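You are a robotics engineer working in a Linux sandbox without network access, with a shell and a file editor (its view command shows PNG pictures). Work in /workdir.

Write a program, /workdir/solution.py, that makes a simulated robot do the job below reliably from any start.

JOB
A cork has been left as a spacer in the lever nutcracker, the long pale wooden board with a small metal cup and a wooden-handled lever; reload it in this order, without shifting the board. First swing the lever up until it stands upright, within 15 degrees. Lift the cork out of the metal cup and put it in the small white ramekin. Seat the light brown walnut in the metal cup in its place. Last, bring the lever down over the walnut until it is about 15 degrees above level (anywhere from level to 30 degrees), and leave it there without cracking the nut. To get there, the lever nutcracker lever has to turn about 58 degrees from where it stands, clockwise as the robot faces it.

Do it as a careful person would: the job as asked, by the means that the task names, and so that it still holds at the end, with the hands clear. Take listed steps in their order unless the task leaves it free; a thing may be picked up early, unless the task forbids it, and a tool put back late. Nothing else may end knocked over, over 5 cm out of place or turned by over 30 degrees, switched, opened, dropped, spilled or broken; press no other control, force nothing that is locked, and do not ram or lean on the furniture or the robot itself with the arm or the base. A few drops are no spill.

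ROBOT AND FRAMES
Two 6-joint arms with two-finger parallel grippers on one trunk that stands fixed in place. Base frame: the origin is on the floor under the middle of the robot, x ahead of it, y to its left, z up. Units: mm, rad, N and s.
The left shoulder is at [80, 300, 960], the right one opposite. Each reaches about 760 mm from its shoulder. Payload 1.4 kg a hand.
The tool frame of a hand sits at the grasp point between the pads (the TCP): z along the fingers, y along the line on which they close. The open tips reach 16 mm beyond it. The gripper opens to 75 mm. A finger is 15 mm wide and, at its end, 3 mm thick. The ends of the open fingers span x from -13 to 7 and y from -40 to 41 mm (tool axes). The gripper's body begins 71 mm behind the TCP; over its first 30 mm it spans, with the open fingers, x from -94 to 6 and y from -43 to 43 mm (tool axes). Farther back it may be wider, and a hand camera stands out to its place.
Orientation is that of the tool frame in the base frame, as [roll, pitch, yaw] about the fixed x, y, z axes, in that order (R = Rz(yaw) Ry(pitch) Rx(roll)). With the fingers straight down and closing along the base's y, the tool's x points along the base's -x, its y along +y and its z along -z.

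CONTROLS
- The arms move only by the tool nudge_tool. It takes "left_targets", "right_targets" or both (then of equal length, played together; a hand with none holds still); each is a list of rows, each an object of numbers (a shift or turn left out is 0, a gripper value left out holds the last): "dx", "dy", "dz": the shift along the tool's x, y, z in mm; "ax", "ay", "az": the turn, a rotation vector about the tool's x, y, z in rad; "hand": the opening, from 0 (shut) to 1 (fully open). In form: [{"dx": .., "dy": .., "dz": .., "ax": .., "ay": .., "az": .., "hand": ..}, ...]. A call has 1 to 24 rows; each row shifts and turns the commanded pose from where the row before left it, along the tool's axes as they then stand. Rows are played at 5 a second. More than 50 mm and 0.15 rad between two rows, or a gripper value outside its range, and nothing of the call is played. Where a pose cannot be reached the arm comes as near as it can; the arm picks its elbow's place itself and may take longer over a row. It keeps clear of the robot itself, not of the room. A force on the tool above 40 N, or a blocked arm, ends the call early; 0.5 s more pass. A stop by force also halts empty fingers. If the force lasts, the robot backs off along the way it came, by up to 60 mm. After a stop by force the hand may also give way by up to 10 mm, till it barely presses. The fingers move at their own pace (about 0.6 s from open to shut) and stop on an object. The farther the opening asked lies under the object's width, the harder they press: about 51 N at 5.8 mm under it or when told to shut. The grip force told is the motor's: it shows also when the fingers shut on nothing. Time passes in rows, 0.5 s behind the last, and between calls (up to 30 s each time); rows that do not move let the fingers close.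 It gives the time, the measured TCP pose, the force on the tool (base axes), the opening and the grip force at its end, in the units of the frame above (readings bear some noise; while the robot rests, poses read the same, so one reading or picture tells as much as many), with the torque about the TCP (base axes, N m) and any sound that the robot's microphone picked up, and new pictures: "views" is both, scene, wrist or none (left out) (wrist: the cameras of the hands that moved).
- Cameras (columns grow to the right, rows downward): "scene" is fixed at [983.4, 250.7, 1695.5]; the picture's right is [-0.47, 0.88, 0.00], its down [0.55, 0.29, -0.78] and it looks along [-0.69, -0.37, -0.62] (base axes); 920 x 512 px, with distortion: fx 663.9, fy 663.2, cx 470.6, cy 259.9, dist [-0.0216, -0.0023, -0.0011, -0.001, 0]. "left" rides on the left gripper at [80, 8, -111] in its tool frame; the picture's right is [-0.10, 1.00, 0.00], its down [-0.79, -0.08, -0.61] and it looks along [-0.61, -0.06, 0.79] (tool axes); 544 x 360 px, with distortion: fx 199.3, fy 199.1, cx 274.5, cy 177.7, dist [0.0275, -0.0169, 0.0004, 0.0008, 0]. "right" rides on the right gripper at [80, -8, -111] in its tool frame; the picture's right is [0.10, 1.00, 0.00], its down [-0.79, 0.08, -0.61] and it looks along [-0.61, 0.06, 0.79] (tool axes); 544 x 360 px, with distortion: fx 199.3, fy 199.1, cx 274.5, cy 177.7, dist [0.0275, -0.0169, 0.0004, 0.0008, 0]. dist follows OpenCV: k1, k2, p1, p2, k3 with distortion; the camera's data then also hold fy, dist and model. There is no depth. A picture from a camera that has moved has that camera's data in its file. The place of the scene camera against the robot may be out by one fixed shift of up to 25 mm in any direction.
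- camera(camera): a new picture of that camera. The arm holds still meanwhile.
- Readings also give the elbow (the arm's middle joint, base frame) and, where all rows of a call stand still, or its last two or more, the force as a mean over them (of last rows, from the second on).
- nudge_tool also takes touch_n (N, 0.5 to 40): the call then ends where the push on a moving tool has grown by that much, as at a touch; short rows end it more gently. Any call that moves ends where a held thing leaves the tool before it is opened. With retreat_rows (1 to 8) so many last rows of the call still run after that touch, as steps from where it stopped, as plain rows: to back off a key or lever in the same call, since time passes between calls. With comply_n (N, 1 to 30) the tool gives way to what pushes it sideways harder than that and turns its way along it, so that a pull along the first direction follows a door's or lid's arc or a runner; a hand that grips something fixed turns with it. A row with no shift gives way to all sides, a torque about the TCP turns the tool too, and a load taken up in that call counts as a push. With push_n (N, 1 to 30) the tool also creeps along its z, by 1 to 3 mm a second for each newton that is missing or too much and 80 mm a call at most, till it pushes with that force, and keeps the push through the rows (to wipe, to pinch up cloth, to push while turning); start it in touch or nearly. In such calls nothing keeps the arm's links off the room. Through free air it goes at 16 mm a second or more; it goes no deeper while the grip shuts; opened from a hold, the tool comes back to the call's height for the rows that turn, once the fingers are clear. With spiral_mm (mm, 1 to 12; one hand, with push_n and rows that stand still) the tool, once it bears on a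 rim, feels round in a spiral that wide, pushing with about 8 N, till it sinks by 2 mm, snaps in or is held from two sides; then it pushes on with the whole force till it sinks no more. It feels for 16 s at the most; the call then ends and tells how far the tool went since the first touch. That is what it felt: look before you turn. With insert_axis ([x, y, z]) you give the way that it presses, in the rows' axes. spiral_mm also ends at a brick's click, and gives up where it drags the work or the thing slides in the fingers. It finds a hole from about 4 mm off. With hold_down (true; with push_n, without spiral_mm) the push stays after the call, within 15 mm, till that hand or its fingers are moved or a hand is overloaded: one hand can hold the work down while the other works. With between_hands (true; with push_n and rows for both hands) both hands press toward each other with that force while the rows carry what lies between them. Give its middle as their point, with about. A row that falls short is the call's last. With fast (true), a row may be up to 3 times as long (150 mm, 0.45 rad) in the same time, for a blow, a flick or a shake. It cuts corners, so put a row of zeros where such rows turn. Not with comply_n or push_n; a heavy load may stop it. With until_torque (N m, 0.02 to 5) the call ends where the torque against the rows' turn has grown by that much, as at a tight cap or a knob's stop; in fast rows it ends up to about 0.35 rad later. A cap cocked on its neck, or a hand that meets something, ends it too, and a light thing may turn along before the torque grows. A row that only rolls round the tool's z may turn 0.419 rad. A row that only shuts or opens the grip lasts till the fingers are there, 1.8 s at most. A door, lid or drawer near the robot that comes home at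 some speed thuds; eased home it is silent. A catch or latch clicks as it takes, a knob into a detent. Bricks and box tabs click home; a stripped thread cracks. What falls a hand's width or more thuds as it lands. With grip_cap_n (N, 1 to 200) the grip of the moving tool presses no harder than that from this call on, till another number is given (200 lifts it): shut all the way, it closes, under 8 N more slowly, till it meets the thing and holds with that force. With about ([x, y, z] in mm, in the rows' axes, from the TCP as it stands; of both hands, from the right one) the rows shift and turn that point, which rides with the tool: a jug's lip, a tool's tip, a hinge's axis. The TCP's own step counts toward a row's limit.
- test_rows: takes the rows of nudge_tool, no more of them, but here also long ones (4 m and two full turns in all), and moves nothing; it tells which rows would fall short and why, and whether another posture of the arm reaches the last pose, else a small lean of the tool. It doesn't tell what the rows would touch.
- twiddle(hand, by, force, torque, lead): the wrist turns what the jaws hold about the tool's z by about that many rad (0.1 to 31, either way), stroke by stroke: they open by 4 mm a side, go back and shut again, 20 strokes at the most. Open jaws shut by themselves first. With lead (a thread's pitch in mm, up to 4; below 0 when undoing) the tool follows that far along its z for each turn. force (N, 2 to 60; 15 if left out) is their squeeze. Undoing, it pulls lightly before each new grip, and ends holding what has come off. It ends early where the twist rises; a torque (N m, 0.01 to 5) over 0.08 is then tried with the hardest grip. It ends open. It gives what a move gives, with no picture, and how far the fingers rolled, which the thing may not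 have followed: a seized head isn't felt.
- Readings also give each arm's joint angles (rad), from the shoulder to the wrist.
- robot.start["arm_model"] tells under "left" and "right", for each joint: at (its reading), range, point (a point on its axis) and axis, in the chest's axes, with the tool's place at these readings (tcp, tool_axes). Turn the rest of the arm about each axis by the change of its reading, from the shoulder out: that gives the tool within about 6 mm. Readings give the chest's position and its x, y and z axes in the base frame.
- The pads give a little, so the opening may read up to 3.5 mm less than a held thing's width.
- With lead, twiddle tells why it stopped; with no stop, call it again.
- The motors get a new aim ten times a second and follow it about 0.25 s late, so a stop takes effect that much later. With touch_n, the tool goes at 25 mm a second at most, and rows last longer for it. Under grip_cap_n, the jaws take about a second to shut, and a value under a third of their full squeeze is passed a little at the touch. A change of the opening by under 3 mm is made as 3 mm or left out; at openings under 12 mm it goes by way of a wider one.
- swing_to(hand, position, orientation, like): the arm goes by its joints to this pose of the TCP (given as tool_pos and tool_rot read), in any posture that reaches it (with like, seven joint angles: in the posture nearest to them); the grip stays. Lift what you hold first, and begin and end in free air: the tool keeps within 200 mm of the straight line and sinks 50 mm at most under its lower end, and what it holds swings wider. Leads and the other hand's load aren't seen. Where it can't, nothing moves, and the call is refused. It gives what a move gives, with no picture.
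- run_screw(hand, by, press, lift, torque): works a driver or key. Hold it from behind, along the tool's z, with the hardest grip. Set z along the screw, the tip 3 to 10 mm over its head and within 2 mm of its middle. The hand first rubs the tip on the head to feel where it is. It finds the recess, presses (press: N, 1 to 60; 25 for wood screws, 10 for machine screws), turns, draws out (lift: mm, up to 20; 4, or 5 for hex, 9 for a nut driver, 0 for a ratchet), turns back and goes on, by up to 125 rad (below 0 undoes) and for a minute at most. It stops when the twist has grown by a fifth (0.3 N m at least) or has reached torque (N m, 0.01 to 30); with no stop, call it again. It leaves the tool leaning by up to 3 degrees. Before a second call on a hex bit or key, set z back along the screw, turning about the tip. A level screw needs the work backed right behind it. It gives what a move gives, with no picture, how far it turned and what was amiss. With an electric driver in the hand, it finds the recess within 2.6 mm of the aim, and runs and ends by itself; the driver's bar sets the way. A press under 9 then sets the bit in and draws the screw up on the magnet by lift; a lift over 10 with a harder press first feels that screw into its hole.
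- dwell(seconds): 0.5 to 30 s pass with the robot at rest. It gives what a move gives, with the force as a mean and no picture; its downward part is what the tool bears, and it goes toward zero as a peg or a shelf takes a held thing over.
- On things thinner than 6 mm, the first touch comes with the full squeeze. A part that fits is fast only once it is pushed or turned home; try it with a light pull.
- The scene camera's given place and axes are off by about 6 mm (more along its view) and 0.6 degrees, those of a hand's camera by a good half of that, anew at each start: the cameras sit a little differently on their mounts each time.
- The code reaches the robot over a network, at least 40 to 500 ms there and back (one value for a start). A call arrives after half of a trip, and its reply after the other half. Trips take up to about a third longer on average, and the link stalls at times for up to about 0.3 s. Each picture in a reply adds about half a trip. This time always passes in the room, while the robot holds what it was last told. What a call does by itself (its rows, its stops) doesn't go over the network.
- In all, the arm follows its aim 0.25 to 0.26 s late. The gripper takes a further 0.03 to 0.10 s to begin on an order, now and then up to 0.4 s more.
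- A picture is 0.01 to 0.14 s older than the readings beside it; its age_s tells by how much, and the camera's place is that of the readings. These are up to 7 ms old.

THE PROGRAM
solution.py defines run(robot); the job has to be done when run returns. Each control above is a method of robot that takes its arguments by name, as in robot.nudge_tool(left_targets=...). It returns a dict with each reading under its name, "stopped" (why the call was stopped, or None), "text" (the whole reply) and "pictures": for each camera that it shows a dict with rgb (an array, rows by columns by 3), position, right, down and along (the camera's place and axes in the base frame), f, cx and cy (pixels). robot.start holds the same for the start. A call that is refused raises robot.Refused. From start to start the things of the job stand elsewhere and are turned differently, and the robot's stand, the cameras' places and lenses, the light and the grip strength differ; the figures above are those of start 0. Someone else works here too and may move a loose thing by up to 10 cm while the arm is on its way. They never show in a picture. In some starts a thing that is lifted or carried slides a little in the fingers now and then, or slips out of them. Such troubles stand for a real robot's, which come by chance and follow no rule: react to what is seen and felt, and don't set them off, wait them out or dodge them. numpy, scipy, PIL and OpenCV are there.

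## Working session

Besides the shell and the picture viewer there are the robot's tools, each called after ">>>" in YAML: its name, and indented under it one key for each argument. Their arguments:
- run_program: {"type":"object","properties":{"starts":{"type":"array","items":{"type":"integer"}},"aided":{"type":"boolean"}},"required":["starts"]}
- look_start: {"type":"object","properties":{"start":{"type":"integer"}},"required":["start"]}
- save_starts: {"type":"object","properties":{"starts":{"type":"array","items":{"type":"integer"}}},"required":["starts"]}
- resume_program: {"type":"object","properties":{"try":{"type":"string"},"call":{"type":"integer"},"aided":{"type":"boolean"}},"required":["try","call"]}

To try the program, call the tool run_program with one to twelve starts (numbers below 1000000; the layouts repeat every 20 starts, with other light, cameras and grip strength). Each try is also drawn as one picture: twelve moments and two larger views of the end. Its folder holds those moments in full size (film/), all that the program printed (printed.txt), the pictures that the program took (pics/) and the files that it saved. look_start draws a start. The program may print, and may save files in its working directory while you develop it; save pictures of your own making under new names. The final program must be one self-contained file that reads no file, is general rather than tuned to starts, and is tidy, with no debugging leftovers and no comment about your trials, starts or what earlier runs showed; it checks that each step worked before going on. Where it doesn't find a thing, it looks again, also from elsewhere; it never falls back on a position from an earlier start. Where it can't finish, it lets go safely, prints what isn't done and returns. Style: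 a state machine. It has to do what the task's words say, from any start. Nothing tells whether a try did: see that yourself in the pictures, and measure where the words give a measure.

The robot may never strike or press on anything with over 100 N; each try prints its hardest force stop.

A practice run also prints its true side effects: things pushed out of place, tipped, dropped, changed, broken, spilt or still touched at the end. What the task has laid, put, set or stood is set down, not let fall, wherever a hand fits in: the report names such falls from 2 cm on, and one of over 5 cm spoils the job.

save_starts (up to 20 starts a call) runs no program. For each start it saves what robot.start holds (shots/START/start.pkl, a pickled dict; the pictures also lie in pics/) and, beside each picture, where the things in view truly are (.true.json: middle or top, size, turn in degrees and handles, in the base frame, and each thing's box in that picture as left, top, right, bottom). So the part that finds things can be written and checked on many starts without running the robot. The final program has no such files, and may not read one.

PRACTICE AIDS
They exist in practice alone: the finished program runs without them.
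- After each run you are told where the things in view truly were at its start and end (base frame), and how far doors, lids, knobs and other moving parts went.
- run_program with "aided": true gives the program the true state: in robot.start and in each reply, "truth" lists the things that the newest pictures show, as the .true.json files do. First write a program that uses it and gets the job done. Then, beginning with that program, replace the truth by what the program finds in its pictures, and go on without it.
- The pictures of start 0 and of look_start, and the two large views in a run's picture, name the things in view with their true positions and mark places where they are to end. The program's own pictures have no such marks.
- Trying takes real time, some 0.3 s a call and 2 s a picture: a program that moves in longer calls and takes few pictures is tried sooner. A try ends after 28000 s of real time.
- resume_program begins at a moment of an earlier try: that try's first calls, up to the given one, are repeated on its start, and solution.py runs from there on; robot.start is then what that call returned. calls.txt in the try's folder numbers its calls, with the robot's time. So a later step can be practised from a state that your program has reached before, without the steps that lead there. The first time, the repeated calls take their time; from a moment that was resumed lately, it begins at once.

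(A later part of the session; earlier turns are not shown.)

>>> run_program:
  starts: [411200,522301,633402,744503,855604,966706,177807,288908,399109,410210,521311,632412]

```text
start 411200: the program ran to its end; ended at 344 s after 197 calls; force stops 0; side effects: none; picture: runs/031_start411200/film.png
truly, at the start (base frame, mm): lever nutcracker lever middle [560.0, -109.0, 1046.0], turned to -30.0 degrees (shut -95.0, open 6.0); bottle cork middle [560.0, -203.0, 955.0], turned 90.0 degrees; ramekin middle [452.0, 133.0, 933.0], turned -108.0 degrees; walnut middle [439.0, -168.0, 924.0], turned -165.0 degrees; nutcracker cup top [560.0, -203.0, 935.0], turned -180.0 degrees; lime middle [520.0, -495.0, 933.0], turned 90.0 degrees; lever nutcracker middle [560.0, -123.0, 945.0], turned -180.0 degrees; top baking drawer middle [587.0, 400.0, 781.0], slid to 0.0 (shut 0.0, open 430.0); bench cloth middle [498.0, 572.0, 911.0], its own corners [[607.0, 479.0, 911.0], [592.0, 676.0, 911.0], [394.0, 662.0, 911.0], [409.0, 465.0, 911.0]], 100% lying open; kitchen scale tare button middle [684.0, 345.0, 929.0], slid to -0.0 (shut 0.0, open 2.0); third baking drawer middle [586.0, 400.0, 636.0], slid to 0.0 (shut 0.0, open 430.0); bowl cupboard left door middle [390.0, -151.0, 511.0], turned to 0.0 degrees (shut 0.0, open 95.0); juice glass middle [690.0, -505.0, 953.0], turned 90.0 degrees
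truly, at the end (base frame, mm): lever nutcracker lever middle [560.0, -95.0, 1014.0], turned to -17.1 degrees (shut -95.0, open 6.0); bottle cork middle [456.0, 137.0, 934.0], turned 171.0 degrees; ramekin middle [452.0, 133.0, 933.0], turned -108.0 degrees; walnut middle [563.0, -205.0, 950.0], turned -91.0 degrees; nutcracker cup top [560.0, -203.0, 935.0], turned -180.0 degrees; lever nutcracker middle [560.0, -123.0, 945.0], turned -180.0 degrees; lime middle [520.0, -495.0, 933.0], turned 90.0 degrees; kitchen scale tare button middle [684.0, 345.0, 929.0], slid to -0.0 (shut 0.0, open 2.0)
truly, parts that move: lever nutcracker lever turns from -95 (shut) to 6 (open) degrees: -30 at the start, -92.4 to -17.1 on the way, -17.1 at the end; top baking drawer slides from 0 (shut) to 430 (open) mm: 0 at the start, 0 to 0 on the way, 0 at the end; kitchen scale tare button slides from 0 (shut) to 2 (open) mm: -0 at the start, -0 to -0 on the way, -0 at the end; third baking drawer slides from 0 (shut) to 430 (open) mm: 0 at the start, 0 to 0 on the way, 0 at the end; bowl cupboard left door turns from 0 (shut) to 95 (open) degrees: 0 at the start, 0 to 0 on the way, 0 at the end; hand coffee mill crank turns from 0 (shut) to 360 (open) degrees: -0 at the start, -0 to -0 on the way, -0 at the end; lever orange press lever turns from -80 (shut) to 16 (open) degrees: -80 at the start, -80 to -80 on the way, -80 at the end

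start 522301: the program ran to its end; ended at 330 s after 191 calls; force stops 0; side effects: none; picture: runs/031_start522301/film.png
truly, at the start (base frame, mm): lever nutcracker lever middle [560.0, 86.0, 1046.0], turned to -29.9 degrees (shut -95.0, open 6.0); bottle cork middle [560.0, -8.0, 955.0], turned 90.0 degrees; ramekin middle [646.0, 284.0, 933.0], turned 170.0 degrees; walnut middle [475.0, 32.0, 924.0], turned -92.0 degrees; nutcracker cup top [560.0, -8.0, 935.0], turned -180.0 degrees; lime middle [520.0, -300.0, 933.0], turned 90.0 degrees; top baking drawer middle [587.0, 450.0, 781.0], slid to 0.0 (shut 0.0, open 430.0); lever nutcracker middle [560.0, 72.0, 945.0], turned -180.0 degrees; bench cloth middle [498.0, 622.0, 911.0], its own corners [[607.0, 529.0, 911.0], [592.0, 726.0, 911.0], [394.0, 712.0, 911.0], [409.0, 515.0, 911.0]], 100% lying open; juice glass middle [690.0, -310.0, 953.0], turned 90.0 degrees; kitchen scale tare button middle [684.0, 395.0, 929.0], slid to -0.0 (shut 0.0, open 2.0); third baking drawer middle [586.0, 450.0, 636.0], slid to 0.0 (shut 0.0, open 430.0); medium mixing bowl middle [552.0, -327.0, 557.0], turned -94.0 degrees; bowl cupboard right door middle [390.0, -499.0, 511.0], turned to 0.0 degrees (shut 0.0, open 95.0); bowl cupboard left door middle [390.0, -101.0, 511.0], turned to 0.0 degrees (shut 0.0, open 95.0)
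truly, at the end (base frame, mm): lever nutcracker lever middle [561.0, 100.0, 1013.0], turned to -16.4 degrees (shut -95.0, open 6.0); bottle cork middle [655.0, 284.0, 934.0], turned 158.0 degrees; ramekin middle [646.0, 284.0, 933.0], turned 170.0 degrees; walnut middle [569.0, -10.0, 951.0], turned 5.0 degrees; nutcracker cup top [562.0, -8.0, 935.0], turned -179.0 degrees; lime middle [520.0, -300.0, 933.0], turned 90.0 degrees; lever nutcracker middle [561.0, 72.0, 945.0], turned -179.0 degrees; juice glass middle [690.0, -310.0, 953.0], turned 90.0 degrees; hand coffee mill crank middle [801.0, 160.0, 1108.0], turned to -0.0 degrees (shut 0.0, open 360.0); kitchen scale tare button middle [684.0, 395.0, 929.0], slid to -0.0 (shut 0.0, open 2.0)
truly, parts that move: lever nutcracker lever turns from -95 (shut) to 6 (open) degrees: -29.9 at the start, -94.2 to -16.4 on the way, -16.4 at the end; top baking drawer slides from 0 (shut) to 430 (open) mm: 0 at the start, 0 to 0 on the way, 0 at the end; kitchen scale tare button slides from 0 (shut) to 2 (open) mm: -0 at the start, -0 to -0 on the way, -0 at the end; third baking drawer slides from 0 (shut) to 430 (open) mm: 0 at the start, 0 to 0 on the way, 0 at the end; bowl cupboard right door turns from 0 (shut) to 95 (open) degrees: 0 at the start, 0 to 0 on the way, 0 at the end; bowl cupboard left door turns from 0 (shut) to 95 (open) degrees: 0 at the start, 0 to 0 on the way, 0 at the end; hand coffee mill crank turns from 0 (shut) to 360 (open) degrees: -0 at the start, -0 to -0 on the way, -0 at the end

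start 633402: the program ran to its end; ended at 409 s after 198 calls; force stops 0; side effects: none; picture: runs/031_start633402/film.png
truly, at the start (base frame, mm): lever nutcracker lever middle [560.0, -14.0, 1046.0], turned to -29.9 degrees (shut -95.0, open 6.0); bottle cork middle [560.0, -108.0, 955.0], turned 90.0 degrees; ramekin middle [579.0, 296.0, 933.0], turned -114.0 degrees; walnut middle [498.0, -267.0, 924.0], turned 19.0 degrees; nutcracker cup top [560.0, -108.0, 935.0], turned 180.0 degrees; lime middle [520.0, -400.0, 933.0], turned 90.0 degrees; bench cloth middle [498.0, 522.0, 911.0], its own corners [[607.0, 429.0, 911.0], [592.0, 626.0, 911.0], [394.0, 612.0, 911.0], [409.0, 415.0, 911.0]], 100% lying open; top baking drawer middle [587.0, 350.0, 781.0], slid to 0.0 (shut 0.0, open 430.0); lever nutcracker middle [560.0, -28.0, 945.0], turned 180.0 degrees; third baking drawer middle [586.0, 350.0, 636.0], slid to 0.0 (shut 0.0, open 430.0); kitchen scale tare button middle [684.0, 295.0, 929.0], slid to -0.0 (shut 0.0, open 2.0); bowl cupboard left door middle [390.0, -201.0, 511.0], turned to 0.0 degrees (shut 0.0, open 95.0); juice glass middle [690.0, -410.0, 953.0], turned 90.0 degrees
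truly, at the end (base frame, mm): lever nutcracker lever middle [560.0, 1.0, 1012.0], turned to -16.0 degrees (shut -95.0, open 6.0); bottle cork middle [581.0, 298.0, 934.0], turned 120.0 degrees; ramekin middle [579.0, 296.0, 933.0], turned -114.0 degrees; walnut middle [562.0, -107.0, 949.0], turned 102.0 degrees; nutcracker cup top [560.0, -108.0, 935.0], turned 180.0 degrees; lime middle [520.0, -400.0, 933.0], turned 90.0 degrees; lever nutcracker middle [560.0, -27.0, 945.0], turned 180.0 degrees; kitchen scale tare button middle [684.0, 295.0, 929.0], slid to -0.0 (shut 0.0, open 2.0); bench cloth middle [498.0, 522.0, 911.0], its own corners [[607.0, 429.0, 911.0], [592.0, 626.0, 911.0], [394.0, 612.0, 911.0], [409.0, 415.0, 911.0]], 100% lying open
truly, parts that move: lever nutcracker lever turns from -95 (shut) to 6 (open) degrees: -29.9 at the start, -94.6 to -16 on the way, -16 at the end; top baking drawer slides from 0 (shut) to 430 (open) mm: 0 at the start, 0 to 0 on the way, 0 at the end; third baking drawer slides from 0 (shut) to 430 (open) mm: 0 at the start, 0 to 0 on the way, 0 at the end; kitchen scale tare button slides from 0 (shut) to 2 (open) mm: -0 at the start, -0 to -0 on the way, -0 at the end; bowl cupboard left door turns from 0 (shut) to 95 (open) degrees: 0 at the start, 0 to 0 on the way, 0 at the end; hand coffee mill crank turns from 0 (shut) to 360 (open) degrees: -0 at the start, -0 to -0 on the way, -0 at the end; stand mixer beater turns from 0 (shut) to 180 (open) degrees: 0 at the start, 0 to 0 on the way, 0 at the end

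start 744503: the program ran to its end; ended at 369 s after 185 calls; force stops 0; side effects: none; picture: runs/031_start744503/film.png
truly, at the start (base frame, mm): lever nutcracker lever middle [510.0, -62.0, 1046.0], turned to -30.0 degrees (shut -95.0, open 6.0); bottle cork middle [510.0, -156.0, 955.0], turned 90.0 degrees; ramekin middle [483.0, 194.0, 933.0], turned -107.0 degrees; walnut middle [390.0, -213.0, 924.0], turned 132.0 degrees; nutcracker cup top [510.0, -156.0, 935.0], turned -180.0 degrees; lime middle [470.0, -448.0, 933.0], turned 90.0 degrees; kitchen scale tare button middle [634.0, 395.0, 929.0], slid to -0.0 (shut 0.0, open 2.0); bench cloth middle [448.0, 622.0, 911.0], its own corners [[557.0, 529.0, 911.0], [542.0, 726.0, 911.0], [344.0, 712.0, 911.0], [359.0, 515.0, 911.0]], 100% lying open; top baking drawer middle [537.0, 450.0, 781.0], slid to 0.0 (shut 0.0, open 430.0); juice glass middle [640.0, -458.0, 953.0], turned 90.0 degrees; coffee mill drawer middle [728.0, 230.0, 950.0], turned -90.0 degrees; lever nutcracker middle [510.0, -76.0, 945.0], turned -180.0 degrees
truly, at the end (base frame, mm): lever nutcracker lever middle [512.0, -48.0, 1011.0], turned to -15.6 degrees (shut -95.0, open 6.0); bottle cork middle [495.0, 194.0, 934.0], turned 143.0 degrees; ramekin middle [483.0, 194.0, 933.0], turned -107.0 degrees; walnut middle [513.0, -154.0, 949.0], turned 158.0 degrees; nutcracker cup top [514.0, -157.0, 935.0], turned -179.0 degrees; lever nutcracker middle [512.0, -76.0, 945.0], turned -179.0 degrees; lime middle [470.0, -448.0, 933.0], turned 90.0 degrees; hand coffee mill crank middle [751.0, 160.0, 1108.0], turned to -0.0 degrees (shut 0.0, open 360.0); kitchen scale tare button middle [634.0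, 395.0, 929.0], slid to -0.0 (shut 0.0, open 2.0); juice glass middle [640.0, -458.0, 953.0], turned 90.0 degrees; coffee mill drawer middle [728.0, 230.0, 950.0], turned -90.0 degrees
truly, parts that move: lever nutcracker lever turns from -95 (shut) to 6 (open) degrees: -30 at the start, -94.4 to -15.6 on the way, -15.6 at the end; kitchen scale tare button slides from 0 (shut) to 2 (open) mm: -0 at the start, -0 to -0 on the way, -0 at the end; top baking drawer slides from 0 (shut) to 430 (open) mm: 0 at the start, 0 to 0 on the way, 0 at the end; hand coffee mill crank turns from 0 (shut) to 360 (open) degrees: -0 at the start, -0 to -0 on the way, -0 at the end; lever orange press lever turns from -80 (shut) to 16 (open) degrees: -80 at the start, -80 to -80 on the way, -80 at the end; third baking drawer slides from 0 (shut) to 430 (open) mm: 0 at the start, 0 to 0 on the way, 0 at the end; bowl cupboard left door turns from 0 (shut) to 95 (open) degrees: 0 at the start, 0 to 0 on the way, 0 at the end

start 855604: the program ran to its end; ended at 371 s after 209 calls; force stops 0; side effects: none; picture: runs/031_start855604/film.png
truly, at the start (base frame, mm): lever nutcracker lever middle [560.0, -12.0, 1046.0], turned to -30.0 degrees (shut -95.0, open 6.0); bottle cork middle [560.0, -106.0, 955.0], turned 90.0 degrees; ramekin middle [577.0, 204.0, 933.0], turned -15.0 degrees; walnut middle [430.0, -330.0, 924.0], turned -87.0 degrees; nutcracker cup top [560.0, -106.0, 935.0], turned -180.0 degrees; lime middle [520.0, -398.0, 933.0], turned 90.0 degrees; top baking drawer middle [587.0, 500.0, 781.0], slid to 0.0 (shut 0.0, open 430.0); lever nutcracker middle [560.0, -26.0, 945.0], turned -180.0 degrees; juice glass middle [690.0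, -408.0, 953.0], turned 90.0 degrees; kitchen scale tare button middle [684.0, 445.0, 929.0], slid to -0.0 (shut 0.0, open 2.0); bowl cupboard right door middle [390.0, -449.0, 511.0], turned to 0.0 degrees (shut 0.0, open 95.0); bench cloth middle [498.0, 672.0, 911.0], its own corners [[607.0, 579.0, 911.0], [592.0, 776.0, 911.0], [394.0, 762.0, 911.0], [409.0, 565.0, 911.0]], 100% lying open; third baking drawer middle [586.0, 500.0, 636.0], slid to 0.0 (shut 0.0, open 430.0)
truly, at the end (base frame, mm): lever nutcracker lever middle [560.0, 2.0, 1015.0], turned to -17.3 degrees (shut -95.0, open 6.0); bottle cork middle [582.0, 205.0, 934.0], turned 121.0 degrees; ramekin middle [577.0, 204.0, 933.0], turned -16.0 degrees; walnut middle [564.0, -106.0, 949.0], turned 6.0 degrees; nutcracker cup top [560.0, -106.0, 935.0], turned -180.0 degrees; lime middle [520.0, -398.0, 933.0], turned 90.0 degrees; lever nutcracker middle [560.0, -26.0, 945.0], turned -180.0 degrees; hand coffee mill crank middle [801.0, 210.0, 1108.0], turned to -0.0 degrees (shut 0.0, open 360.0)
truly, parts that move: lever nutcracker lever turns from -95 (shut) to 6 (open) degrees: -30 at the start, -94.6 to -17.3 on the way, -17.3 at the end; top baking drawer slides from 0 (shut) to 430 (open) mm: 0 at the start, 0 to 0 on the way, 0 at the end; kitchen scale tare button slides from 0 (shut) to 2 (open) mm: -0 at the start, -0 to -0 on the way, -0 at the end; bowl cupboard right door turns from 0 (shut) to 95 (open) degrees: 0 at the start, 0 to 0 on the way, 0 at the end; third baking drawer slides from 0 (shut) to 430 (open) mm: 0 at the start, 0 to 0 on the way, 0 at the end; hand coffee mill crank turns from 0 (shut) to 360 (open) degrees: -0 at the start, -0 to -0 on the way, -0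 at the end; lever orange press lever turns from -80 (shut) to 16 (open) degrees: -80 at the start, -80 to -80 on the way, -80 at the end

start 966706: the program ran to its end; ended at 415 s after 210 calls; force stops 0; side effects: none; picture: runs/031_start966706/film.png
truly, at the start (base frame, mm): lever nutcracker lever middle [560.0, -137.0, 1046.0], turned to -30.0 degrees (shut -95.0, open 6.0); bottle cork middle [560.0, -231.0, 955.0], turned 90.0 degrees; ramekin middle [556.0, 123.0, 933.0], turned 57.0 degrees; walnut middle [398.0, -268.0, 924.0], turned -78.0 degrees; nutcracker cup top [560.0, -231.0, 935.0], turned -180.0 degrees; lever nutcracker middle [560.0, -151.0, 945.0], turned -180.0 degrees; top baking drawer middle [587.0, 400.0, 781.0], slid to 0.0 (shut 0.0, open 430.0); bench cloth middle [498.0, 572.0, 911.0], its own corners [[607.0, 479.0, 911.0], [592.0, 676.0, 911.0], [394.0, 662.0, 911.0], [409.0, 465.0, 911.0]], 100% lying open; lime middle [520.0, -523.0, 933.0], turned 90.0 degrees; third baking drawer middle [586.0, 400.0, 636.0], slid to 0.0 (shut 0.0, open 430.0); bowl cupboard left door middle [390.0, -151.0, 511.0], turned to 0.0 degrees (shut 0.0, open 95.0)
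truly, at the end (base frame, mm): lever nutcracker lever middle [561.0, -122.0, 1009.0], turned to -14.8 degrees (shut -95.0, open 6.0); bottle cork middle [557.0, 129.0, 934.0], turned 161.0 degrees; ramekin middle [553.0, 124.0, 933.0], turned 57.0 degrees; walnut middle [565.0, -232.0, 949.0], turned 11.0 degrees; nutcracker cup top [561.0, -231.0, 935.0], turned -180.0 degrees; lever nutcracker middle [561.0, -151.0, 945.0], turned -180.0 degrees; lime middle [520.0, -523.0, 933.0], turned 90.0 degrees; kitchen scale tare button middle [684.0, 345.0, 929.0], slid to -0.0 (shut 0.0, open 2.0)
truly, parts that move: lever nutcracker lever turns from -95 (shut) to 6 (open) degrees: -30 at the start, -94.9 to -14.8 on the way, -14.8 at the end; top baking drawer slides from 0 (shut) to 430 (open) mm: 0 at the start, 0 to 0 on the way, 0 at the end; third baking drawer slides from 0 (shut) to 430 (open) mm: 0 at the start, 0 to 0 on the way, 0 at the end; bowl cupboard left door turns from 0 (shut) to 95 (open) degrees: 0 at the start, 0 to 0 on the way, 0 at the end; kitchen scale tare button slides from 0 (shut) to 2 (open) mm: -0 at the start, -0 to -0 on the way, -0 at the end; hand coffee mill crank turns from 0 (shut) to 360 (open) degrees: -0 at the start, -0 to -0 on the way, -0 at the end; lever orange press lever turns from -80 (shut) to 16 (open) degrees: -80 at the start, -80 to -80 on the way, -80 at the end

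start 177807: the program ran to its end; ended at 410 s after 184 calls; force stops 0; side effects: none; picture: runs/031_start177807/film.png
truly, at the start (base frame, mm): lever nutcracker lever middle [560.0, -62.0, 1046.0], turned to -30.0 degrees (shut -95.0, open 6.0); bottle cork middle [560.0, -156.0, 955.0], turned 90.0 degrees; ramekin middle [548.0, 149.0, 933.0], turned 61.0 degrees; walnut middle [422.0, -182.0, 924.0], turned 63.0 degrees; nutcracker cup top [560.0, -156.0, 935.0], turned 180.0 degrees; lime middle [520.0, -448.0, 933.0], turned 90.0 degrees; top baking drawer middle [587.0, 450.0, 781.0], slid to 0.0 (shut 0.0, open 430.0); lever nutcracker middle [560.0, -76.0, 945.0], turned 180.0 degrees; bench cloth middle [498.0, 622.0, 911.0], its own corners [[607.0, 529.0, 911.0], [592.0, 726.0, 911.0], [394.0, 712.0, 911.0], [409.0, 515.0, 911.0]], 100% lying open; kitchen scale tare button middle [684.0, 395.0, 929.0], slid to -0.0 (shut 0.0, open 2.0); third baking drawer middle [586.0, 450.0, 636.0], slid to 0.0 (shut 0.0, open 430.0); medium mixing bowl middle [552.0, -327.0, 557.0], turned -94.0 degrees; juice glass middle [690.0, -458.0, 953.0], turned 90.0 degrees; bowl cupboard left door middle [390.0, -101.0, 511.0], turned to 0.0 degrees (shut 0.0, open 95.0); bowl cupboard right door middle [390.0, -499.0, 511.0], turned to 0.0 degrees (shut 0.0, open 95.0)
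truly, at the end (base frame, mm): lever nutcracker lever middle [560.0, -47.0, 1011.0], turned to -15.5 degrees (shut -95.0, open 6.0); bottle cork middle [553.0, 147.0, 934.0], turned 113.0 degrees; ramekin middle [548.0, 149.0, 933.0], turned 61.0 degrees; walnut middle [563.0, -156.0, 948.0], turned 135.0 degrees; nutcracker cup top [561.0, -156.0, 935.0], turned -180.0 degrees; lever nutcracker middle [561.0, -76.0, 945.0], turned -180.0 degrees; lime middle [520.0, -448.0, 933.0], turned 90.0 degrees; hand coffee mill crank middle [801.0, 160.0, 1108.0], turned to -0.0 degrees (shut 0.0, open 360.0); kitchen scale tare button middle [684.0, 395.0, 929.0], slid to -0.0 (shut 0.0, open 2.0)
truly, parts that move: lever nutcracker lever turns from -95 (shut) to 6 (open) degrees: -30 at the start, -94.8 to -15.5 on the way, -15.5 at the end; top baking drawer slides from 0 (shut) to 430 (open) mm: 0 at the start, 0 to 0 on the way, 0 at the end; kitchen scale tare button slides from 0 (shut) to 2 (open) mm: -0 at the start, -0 to -0 on the way, -0 at the end; third baking drawer slides from 0 (shut) to 430 (open) mm: 0 at the start, 0 to 0 on the way, 0 at the end; bowl cupboard left door turns from 0 (shut) to 95 (open) degrees: 0 at the start, 0 to 0 on the way, 0 at the end; bowl cupboard right door turns from 0 (shut) to 95 (open) degrees: 0 at the start, 0 to 0 on the way, 0 at the end; hand coffee mill crank turns from 0 (shut) to 360 (open) degrees: -0 at the start, -0 to -0 on the way, -0 at the end; lever orange press lever turns from -80 (shut) to 16 (open) degrees: -80 at the start, -80 to -80 on the way, -80 at the end

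start 288908: the program ran to its end; ended at 515 s after 245 calls; force stops 0; side effects: none; picture: runs/031_start288908/film.png
truly, at the start (base frame, mm): lever nutcracker lever middle [560.0, -97.0, 1046.0], turned to -30.0 degrees (shut -95.0, open 6.0); bottle cork middle [560.0, -191.0, 955.0], turned 90.0 degrees; ramekin middle [551.0, 138.0, 933.0], turned -38.0 degrees; walnut middle [579.0, -290.0, 924.0], turned 91.0 degrees; nutcracker cup top [560.0, -191.0, 935.0], turned 180.0 degrees; lime middle [520.0, -483.0, 933.0], turned 90.0 degrees; lever nutcracker middle [560.0, -111.0, 945.0], turned 180.0 degrees; top baking drawer middle [587.0, 450.0, 781.0], slid to 0.0 (shut 0.0, open 430.0); bench cloth middle [498.0, 622.0, 911.0], its own corners [[607.0, 529.0, 911.0], [592.0, 726.0, 911.0], [394.0, 712.0, 911.0], [409.0, 515.0, 911.0]], 100% lying open; kitchen scale tare button middle [684.0, 395.0, 929.0], slid to -0.0 (shut 0.0, open 2.0); third baking drawer middle [586.0, 450.0, 636.0], slid to 0.0 (shut 0.0, open 430.0); medium mixing bowl middle [552.0, -327.0, 557.0], turned -94.0 degrees; bowl cupboard right door middle [390.0, -499.0, 511.0], turned to 0.0 degrees (shut 0.0, open 95.0); bowl cupboard left door middle [390.0, -101.0, 511.0], turned to 0.0 degrees (shut 0.0, open 95.0); juice glass middle [690.0, -493.0, 953.0], turned 90.0 degrees
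truly, at the end (base frame, mm): lever nutcracker lever middle [561.0, -82.0, 1010.0], turned to -15.4 degrees (shut -95.0, open 6.0); bottle cork middle [560.0, 136.0, 934.0], turned -175.0 degrees; ramekin middle [551.0, 138.0, 933.0], turned -38.0 degrees; walnut middle [563.0, -193.0, 949.0], turned 111.0 degrees; nutcracker cup top [561.0, -191.0, 935.0], turned -180.0 degrees; lever nutcracker middle [561.0, -111.0, 945.0], turned -180.0 degrees; lime middle [520.0, -483.0, 933.0], turned 90.0 degrees
truly, parts that move: lever nutcracker lever turns from -95 (shut) to 6 (open) degrees: -30 at the start, -95 to -15.4 on the way, -15.4 at the end; top baking drawer slides from 0 (shut) to 430 (open) mm: 0 at the start, 0 to 0 on the way, 0 at the end; kitchen scale tare button slides from 0 (shut) to 2 (open) mm: -0 at the start, -0 to -0 on the way, -0 at the end; third baking drawer slides from 0 (shut) to 430 (open) mm: 0 at the start, 0 to 0 on the way, 0 at the end; bowl cupboard right door turns from 0 (shut) to 95 (open) degrees: 0 at the start, 0 to 0 on the way, 0 at the end; bowl cupboard left door turns from 0 (shut) to 95 (open) degrees: 0 at the start, 0 to 0 on the way, 0 at the end; hand coffee mill crank turns from 0 (shut) to 360 (open) degrees: -0 at the start, -0 to -0 on the way, -0 at the end; lever orange press lever turns from -80 (shut) to 16 (open) degrees: -80 at the start, -80 to -80 on the way, -80 at the end

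start 399109: the program ran to its end; ended at 331 s after 201 calls; force stops 0; side effects: none; picture: runs/031_start399109/film.png
truly, at the start (base frame, mm): lever nutcracker lever middle [560.0, 86.0, 1046.0], turned to -29.9 degrees (shut -95.0, open 6.0); bottle cork middle [560.0, -8.0, 955.0], turned 90.0 degrees; ramekin middle [431.0, 278.0, 933.0], turned -112.0 degrees; walnut middle [475.0, -69.0, 924.0], turned -19.0 degrees; nutcracker cup top [560.0, -8.0, 935.0], turned -180.0 degrees; lime middle [520.0, -300.0, 933.0], turned 90.0 degrees; top baking drawer middle [587.0, 450.0, 781.0], slid to 0.0 (shut 0.0, open 430.0); bench cloth middle [498.0, 622.0, 911.0], its own corners [[607.0, 529.0, 911.0], [592.0, 726.0, 911.0], [394.0, 712.0, 911.0], [409.0, 515.0, 911.0]], 100% lying open; juice glass middle [690.0, -310.0, 953.0], turned 90.0 degrees; third baking drawer middle [586.0, 450.0, 636.0], slid to 0.0 (shut 0.0, open 430.0); kitchen scale tare button middle [684.0, 395.0, 929.0], slid to -0.0 (shut 0.0, open 2.0); lever nutcracker middle [560.0, 72.0, 945.0], turned -180.0 degrees; medium mixing bowl middle [552.0, -327.0, 557.0], turned -94.0 degrees; bowl cupboard right door middle [390.0, -499.0, 511.0], turned to 0.0 degrees (shut 0.0, open 95.0); bowl cupboard left door middle [390.0, -101.0, 511.0], turned to 0.0 degrees (shut 0.0, open 95.0)
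truly, at the end (base frame, mm): lever nutcracker lever middle [560.0, 100.0, 1015.0], turned to -17.3 degrees (shut -95.0, open 6.0); bottle cork middle [446.0, 277.0, 934.0], turned 146.0 degrees; ramekin middle [431.0, 278.0, 933.0], turned -113.0 degrees; walnut middle [564.0, -6.0, 949.0], turned 2.0 degrees; nutcracker cup top [560.0, -8.0, 935.0], turned -180.0 degrees; lime middle [520.0, -300.0, 933.0], turned 90.0 degrees; lever nutcracker middle [560.0, 72.0, 945.0], turned -180.0 degrees; juice glass middle [690.0, -310.0, 953.0], turned 90.0 degrees
truly, parts that move: lever nutcracker lever turns from -95 (shut) to 6 (open) degrees: -29.9 at the start, -94.6 to -17.3 on the way, -17.3 at the end; top baking drawer slides from 0 (shut) to 430 (open) mm: 0 at the start, 0 to 0 on the way, 0 at the end; third baking drawer slides from 0 (shut) to 430 (open) mm: 0 at the start, 0 to 0 on the way, 0 at the end; kitchen scale tare button slides from 0 (shut) to 2 (open) mm: -0 at the start, -0 to -0 on the way, -0 at the end; bowl cupboard right door turns from 0 (shut) to 95 (open) degrees: 0 at the start, 0 to 0 on the way, 0 at the end; bowl cupboard left door turns from 0 (shut) to 95 (open) degrees: 0 at the start, 0 to 0 on the way, 0 at the end; hand coffee mill crank turns from 0 (shut) to 360 (open) degrees: -0 at the start, -0 to -0 on the way, -0 at the end; lever orange press lever turns from -80 (shut) to 16 (open) degrees: -80 at the start, -80 to -80 on the way, -80 at the end

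start 410210: the program ran to its end; ended at 347 s after 199 calls; force stops 0; side effects: none; picture: runs/031_start410210/film.png
truly, at the start (base frame, mm): lever nutcracker lever middle [560.0, -53.0, 1046.0], turned to -29.9 degrees (shut -95.0, open 6.0); bottle cork middle [560.0, -147.0, 955.0], turned 90.0 degrees; ramekin middle [446.0, 83.0, 933.0], turned -65.0 degrees; walnut middle [460.0, -357.0, 924.0], turned -126.0 degrees; nutcracker cup top [560.0, -147.0, 935.0], turned -180.0 degrees; lime middle [520.0, -439.0, 933.0], turned 90.0 degrees; top baking drawer middle [587.0, 450.0, 781.0], slid to 0.0 (shut 0.0, open 430.0); lever nutcracker middle [560.0, -67.0, 945.0], turned -180.0 degrees; bench cloth middle [498.0, 622.0, 911.0], its own corners [[607.0, 529.0, 911.0], [592.0, 726.0, 911.0], [394.0, 712.0, 911.0], [409.0, 515.0, 911.0]], 100% lying open; kitchen scale tare button middle [684.0, 395.0, 929.0], slid to -0.0 (shut 0.0, open 2.0); third baking drawer middle [586.0, 450.0, 636.0], slid to 0.0 (shut 0.0, open 430.0); medium mixing bowl middle [552.0, -327.0, 557.0], turned -94.0 degrees; juice glass middle [690.0, -449.0, 953.0], turned 90.0 degrees; bowl cupboard left door middle [390.0, -101.0, 511.0], turned to 0.0 degrees (shut 0.0, open 95.0); bowl cupboard right door middle [390.0, -499.0, 511.0], turned to 0.0 degrees (shut 0.0, open 95.0)
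truly, at the end (base frame, mm): lever nutcracker lever middle [560.0, -40.0, 1016.0], turned to -17.8 degrees (shut -95.0, open 6.0); bottle cork middle [449.0, 85.0, 934.0], turned 162.0 degrees; ramekin middle [446.0, 83.0, 933.0], turned -65.0 degrees; walnut middle [563.0, -149.0, 949.0], turned -22.0 degrees; nutcracker cup top [560.0, -147.0, 935.0], turned -180.0 degrees; lever nutcracker middle [560.0, -67.0, 945.0], turned -180.0 degrees; lime middle [520.0, -439.0, 933.0], turned 90.0 degrees; hand coffee mill crank middle [801.0, 160.0, 1108.0], turned to -0.0 degrees (shut 0.0, open 360.0); kitchen scale tare button middle [684.0, 395.0, 929.0], slid to -0.0 (shut 0.0, open 2.0)
truly, parts that move: lever nutcracker lever turns from -95 (shut) to 6 (open) degrees: -29.9 at the start, -94.3 to -17.8 on the way, -17.8 at the end; top baking drawer slides from 0 (shut) to 430 (open) mm: 0 at the start, 0 to 0 on the way, 0 at the end; kitchen scale tare button slides from 0 (shut) to 2 (open) mm: -0 at the start, -0 to -0 on the way, -0 at the end; third baking drawer slides from 0 (shut) to 430 (open) mm: 0 at the start, 0 to 0 on the way, 0 at the end; bowl cupboard left door turns from 0 (shut) to 95 (open) degrees: 0 at the start, 0 to 0 on the way, 0 at the end; bowl cupboard right door turns from 0 (shut) to 95 (open) degrees: 0 at the start, 0 to 0 on the way, 0 at the end; hand coffee mill crank turns from 0 (shut) to 360 (open) degrees: -0 at the start, -0 to -0 on the way, -0 at the end; lever orange press lever turns from -80 (shut) to 16 (open) degrees: -80 at the start, -80 to -80 on the way, -80 at the end

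start 521311: the program ran to its end; ended at 360 s after 202 calls; force stops 0; side effects: none; picture: runs/031_start521311/film.png
truly, at the start (base frame, mm): lever nutcracker lever middle [510.0, -90.0, 1046.0], turned to -29.8 degrees (shut -95.0, open 6.0); bottle cork middle [510.0, -184.0, 955.0], turned 90.0 degrees; ramekin middle [516.0, 131.0, 933.0], turned -113.0 degrees; walnut middle [425.0, -210.0, 924.0], turned 137.0 degrees; nutcracker cup top [510.0, -184.0, 935.0], turned -180.0 degrees; lime middle [470.0, -476.0, 933.0], turned 90.0 degrees; bench cloth middle [448.0, 622.0, 911.0], its own corners [[557.0, 529.0, 911.0], [542.0, 726.0, 911.0], [344.0, 712.0, 911.0], [359.0, 515.0, 911.0]], 100% lying open; top baking drawer middle [537.0, 450.0, 781.0], slid to 0.0 (shut 0.0, open 430.0); juice glass middle [640.0, -486.0, 953.0], turned 90.0 degrees; coffee mill drawer middle [728.0, 230.0, 950.0], turned -90.0 degrees
truly, at the end (base frame, mm): lever nutcracker lever middle [510.0, -76.0, 1014.0], turned to -17.0 degrees (shut -95.0, open 6.0); bottle cork middle [523.0, 140.0, 934.0], turned 170.0 degrees; ramekin middle [516.0, 131.0, 933.0], turned -113.0 degrees; walnut middle [510.0, -182.0, 949.0], turned 170.0 degrees; nutcracker cup top [510.0, -184.0, 935.0], turned -180.0 degrees; lever nutcracker middle [510.0, -104.0, 945.0], turned -180.0 degrees; lime middle [470.0, -476.0, 933.0], turned 90.0 degrees; hand coffee mill crank middle [751.0, 160.0, 1108.0], turned to -0.0 degrees (shut 0.0, open 360.0); kitchen scale tare button middle [634.0, 395.0, 929.0], slid to -0.0 (shut 0.0, open 2.0); coffee mill drawer middle [728.0, 230.0, 950.0], turned -90.0 degrees
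truly, parts that move: lever nutcracker lever turns from -95 (shut) to 6 (open) degrees: -29.8 at the start, -94.4 to -17 on the way, -17 at the end; top baking drawer slides from 0 (shut) to 430 (open) mm: 0 at the start, 0 to 0 on the way, 0 at the end; hand coffee mill crank turns from 0 (shut) to 360 (open) degrees: -0 at the start, -0 to -0 on the way, -0 at the end; kitchen scale tare button slides from 0 (shut) to 2 (open) mm: -0 at the start, -0 to -0 on the way, -0 at the end; lever orange press lever turns from -80 (shut) to 16 (open) degrees: -80 at the start, -80 to -80 on the way, -80 at the end; bowl cupboard left door turns from 0 (shut) to 95 (open) degrees: 0 at the start, 0 to 0 on the way, 0 at the end

start 632412: the program ran to its end; ended at 355 s after 203 calls; force stops 0; side effects: none; picture: runs/031_start632412/film.png
truly, at the start (base frame, mm): lever nutcracker lever middle [560.0, -47.0, 1045.0], turned to -29.8 degrees (shut -95.0, open 6.0); bottle cork middle [560.0, -142.0, 955.0], turned 90.0 degrees; ramekin middle [466.0, 196.0, 933.0], turned -40.0 degrees; walnut middle [430.0, -326.0, 924.0], turned -88.0 degrees; nutcracker cup top [560.0, -142.0, 935.0], turned 180.0 degrees; lime middle [520.0, -434.0, 933.0], turned 90.0 degrees; top baking drawer middle [587.0, 450.0, 781.0], slid to 0.0 (shut 0.0, open 430.0); lever nutcracker middle [560.0, -62.0, 945.0], turned 180.0 degrees; bench cloth middle [498.0, 622.0, 911.0], its own corners [[607.0, 529.0, 911.0], [592.0, 726.0, 911.0], [394.0, 712.0, 911.0], [409.0, 515.0, 911.0]], 100% lying open; kitchen scale tare button middle [684.0, 395.0, 929.0], slid to -0.0 (shut 0.0, open 2.0); third baking drawer middle [586.0, 450.0, 636.0], slid to 0.0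 (shut 0.0, open 430.0); medium mixing bowl middle [552.0, -327.0, 557.0], turned -94.0 degrees; juice glass middle [690.0, -444.0, 953.0], turned 90.0 degrees; bowl cupboard right door middle [390.0, -499.0, 511.0], turned to 0.0 degrees (shut 0.0, open 95.0); bowl cupboard left door middle [390.0, -101.0, 511.0], turned to 0.0 degrees (shut 0.0, open 95.0)
truly, at the end (base frame, mm): lever nutcracker lever middle [560.0, -34.0, 1014.0], turned to -16.9 degrees (shut -95.0, open 6.0); bottle cork middle [466.0, 197.0, 934.0], turned 111.0 degrees; ramekin middle [466.0, 196.0, 933.0], turned -40.0 degrees; walnut middle [563.0, -144.0, 950.0], turned 3.0 degrees; nutcracker cup top [560.0, -142.0, 935.0], turned 180.0 degrees; lever nutcracker middle [560.0, -62.0, 945.0], turned 180.0 degrees; lime middle [520.0, -434.0, 933.0], turned 90.0 degrees; kitchen scale tare button middle [684.0, 395.0, 929.0], slid to -0.0 (shut 0.0, open 2.0); hand coffee mill crank middle [801.0, 160.0, 1108.0], turned to -0.0 degrees (shut 0.0, open 360.0)
truly, parts that move: lever nutcracker lever turns from -95 (shut) to 6 (open) degrees: -29.8 at the start, -94.1 to -16.9 on the way, -16.9 at the end; top baking drawer slides from 0 (shut) to 430 (open) mm: 0 at the start, 0 to 0 on the way, 0 at the end; kitchen scale tare button slides from 0 (shut) to 2 (open) mm: -0 at the start, -0 to -0 on the way, -0 at the end; third baking drawer slides from 0 (shut) to 430 (open) mm: 0 at the start, 0 to 0 on the way, 0 at the end; bowl cupboard right door turns from 0 (shut) to 95 (open) degrees: 0 at the start, 0 to 0 on the way, 0 at the end; bowl cupboard left door turns from 0 (shut) to 95 (open) degrees: 0 at the start, 0 to 0 on the way, 0 at the end; hand coffee mill crank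 turns from 0 (shut) to 360 (open) degrees: -0 at the start, -0 to -0 on the way, -0 at the end; lever orange press lever turns from -80 (shut) to 16 (open) degrees: -80 at the start, -80 to -80 on the way, -80 at the end
```

```bash
cd /workdir && cat runs/031_*/printed.txt; ls runs/031_start522301/pics | grep png | tr '\n' ' '; ls runs/031_start522301/film
```

```text
000_left.png 000_right.png 000_scene.png 009_left.png 009_right.png 012_left.png 012_right.png 016_left.png 016_right.png 020_left.png 020_right.png 020_scene.png 023_left.png 023_right.png 028_left.png 037_left.png 041_right.png 054_left.png 056_left.png 059_left.png 061_left.png 064_left.png 071_left.png 076_left.png 082_left.png 099_left.png 104_left.png 121_left.png 124_left.png 129_left.png 148_left.png 156_left.png 171_left.png 175_left.png 181_left.png 185_right.png 199_left.png 201_left.png 204_left.png 206_left.png 208_left.png 210_left.png 217_left.png 221_left.png 221_right.png 221_scene.png 224_left.png 224_right.png 00_0s.png
01_20s.png
02_56s.png
03_78s.png
04_96s.png
05_118s.png
06_152s.png
07_179s.png
08_210s.png
09_248s.png
10_308s.png
11_330s.png
```

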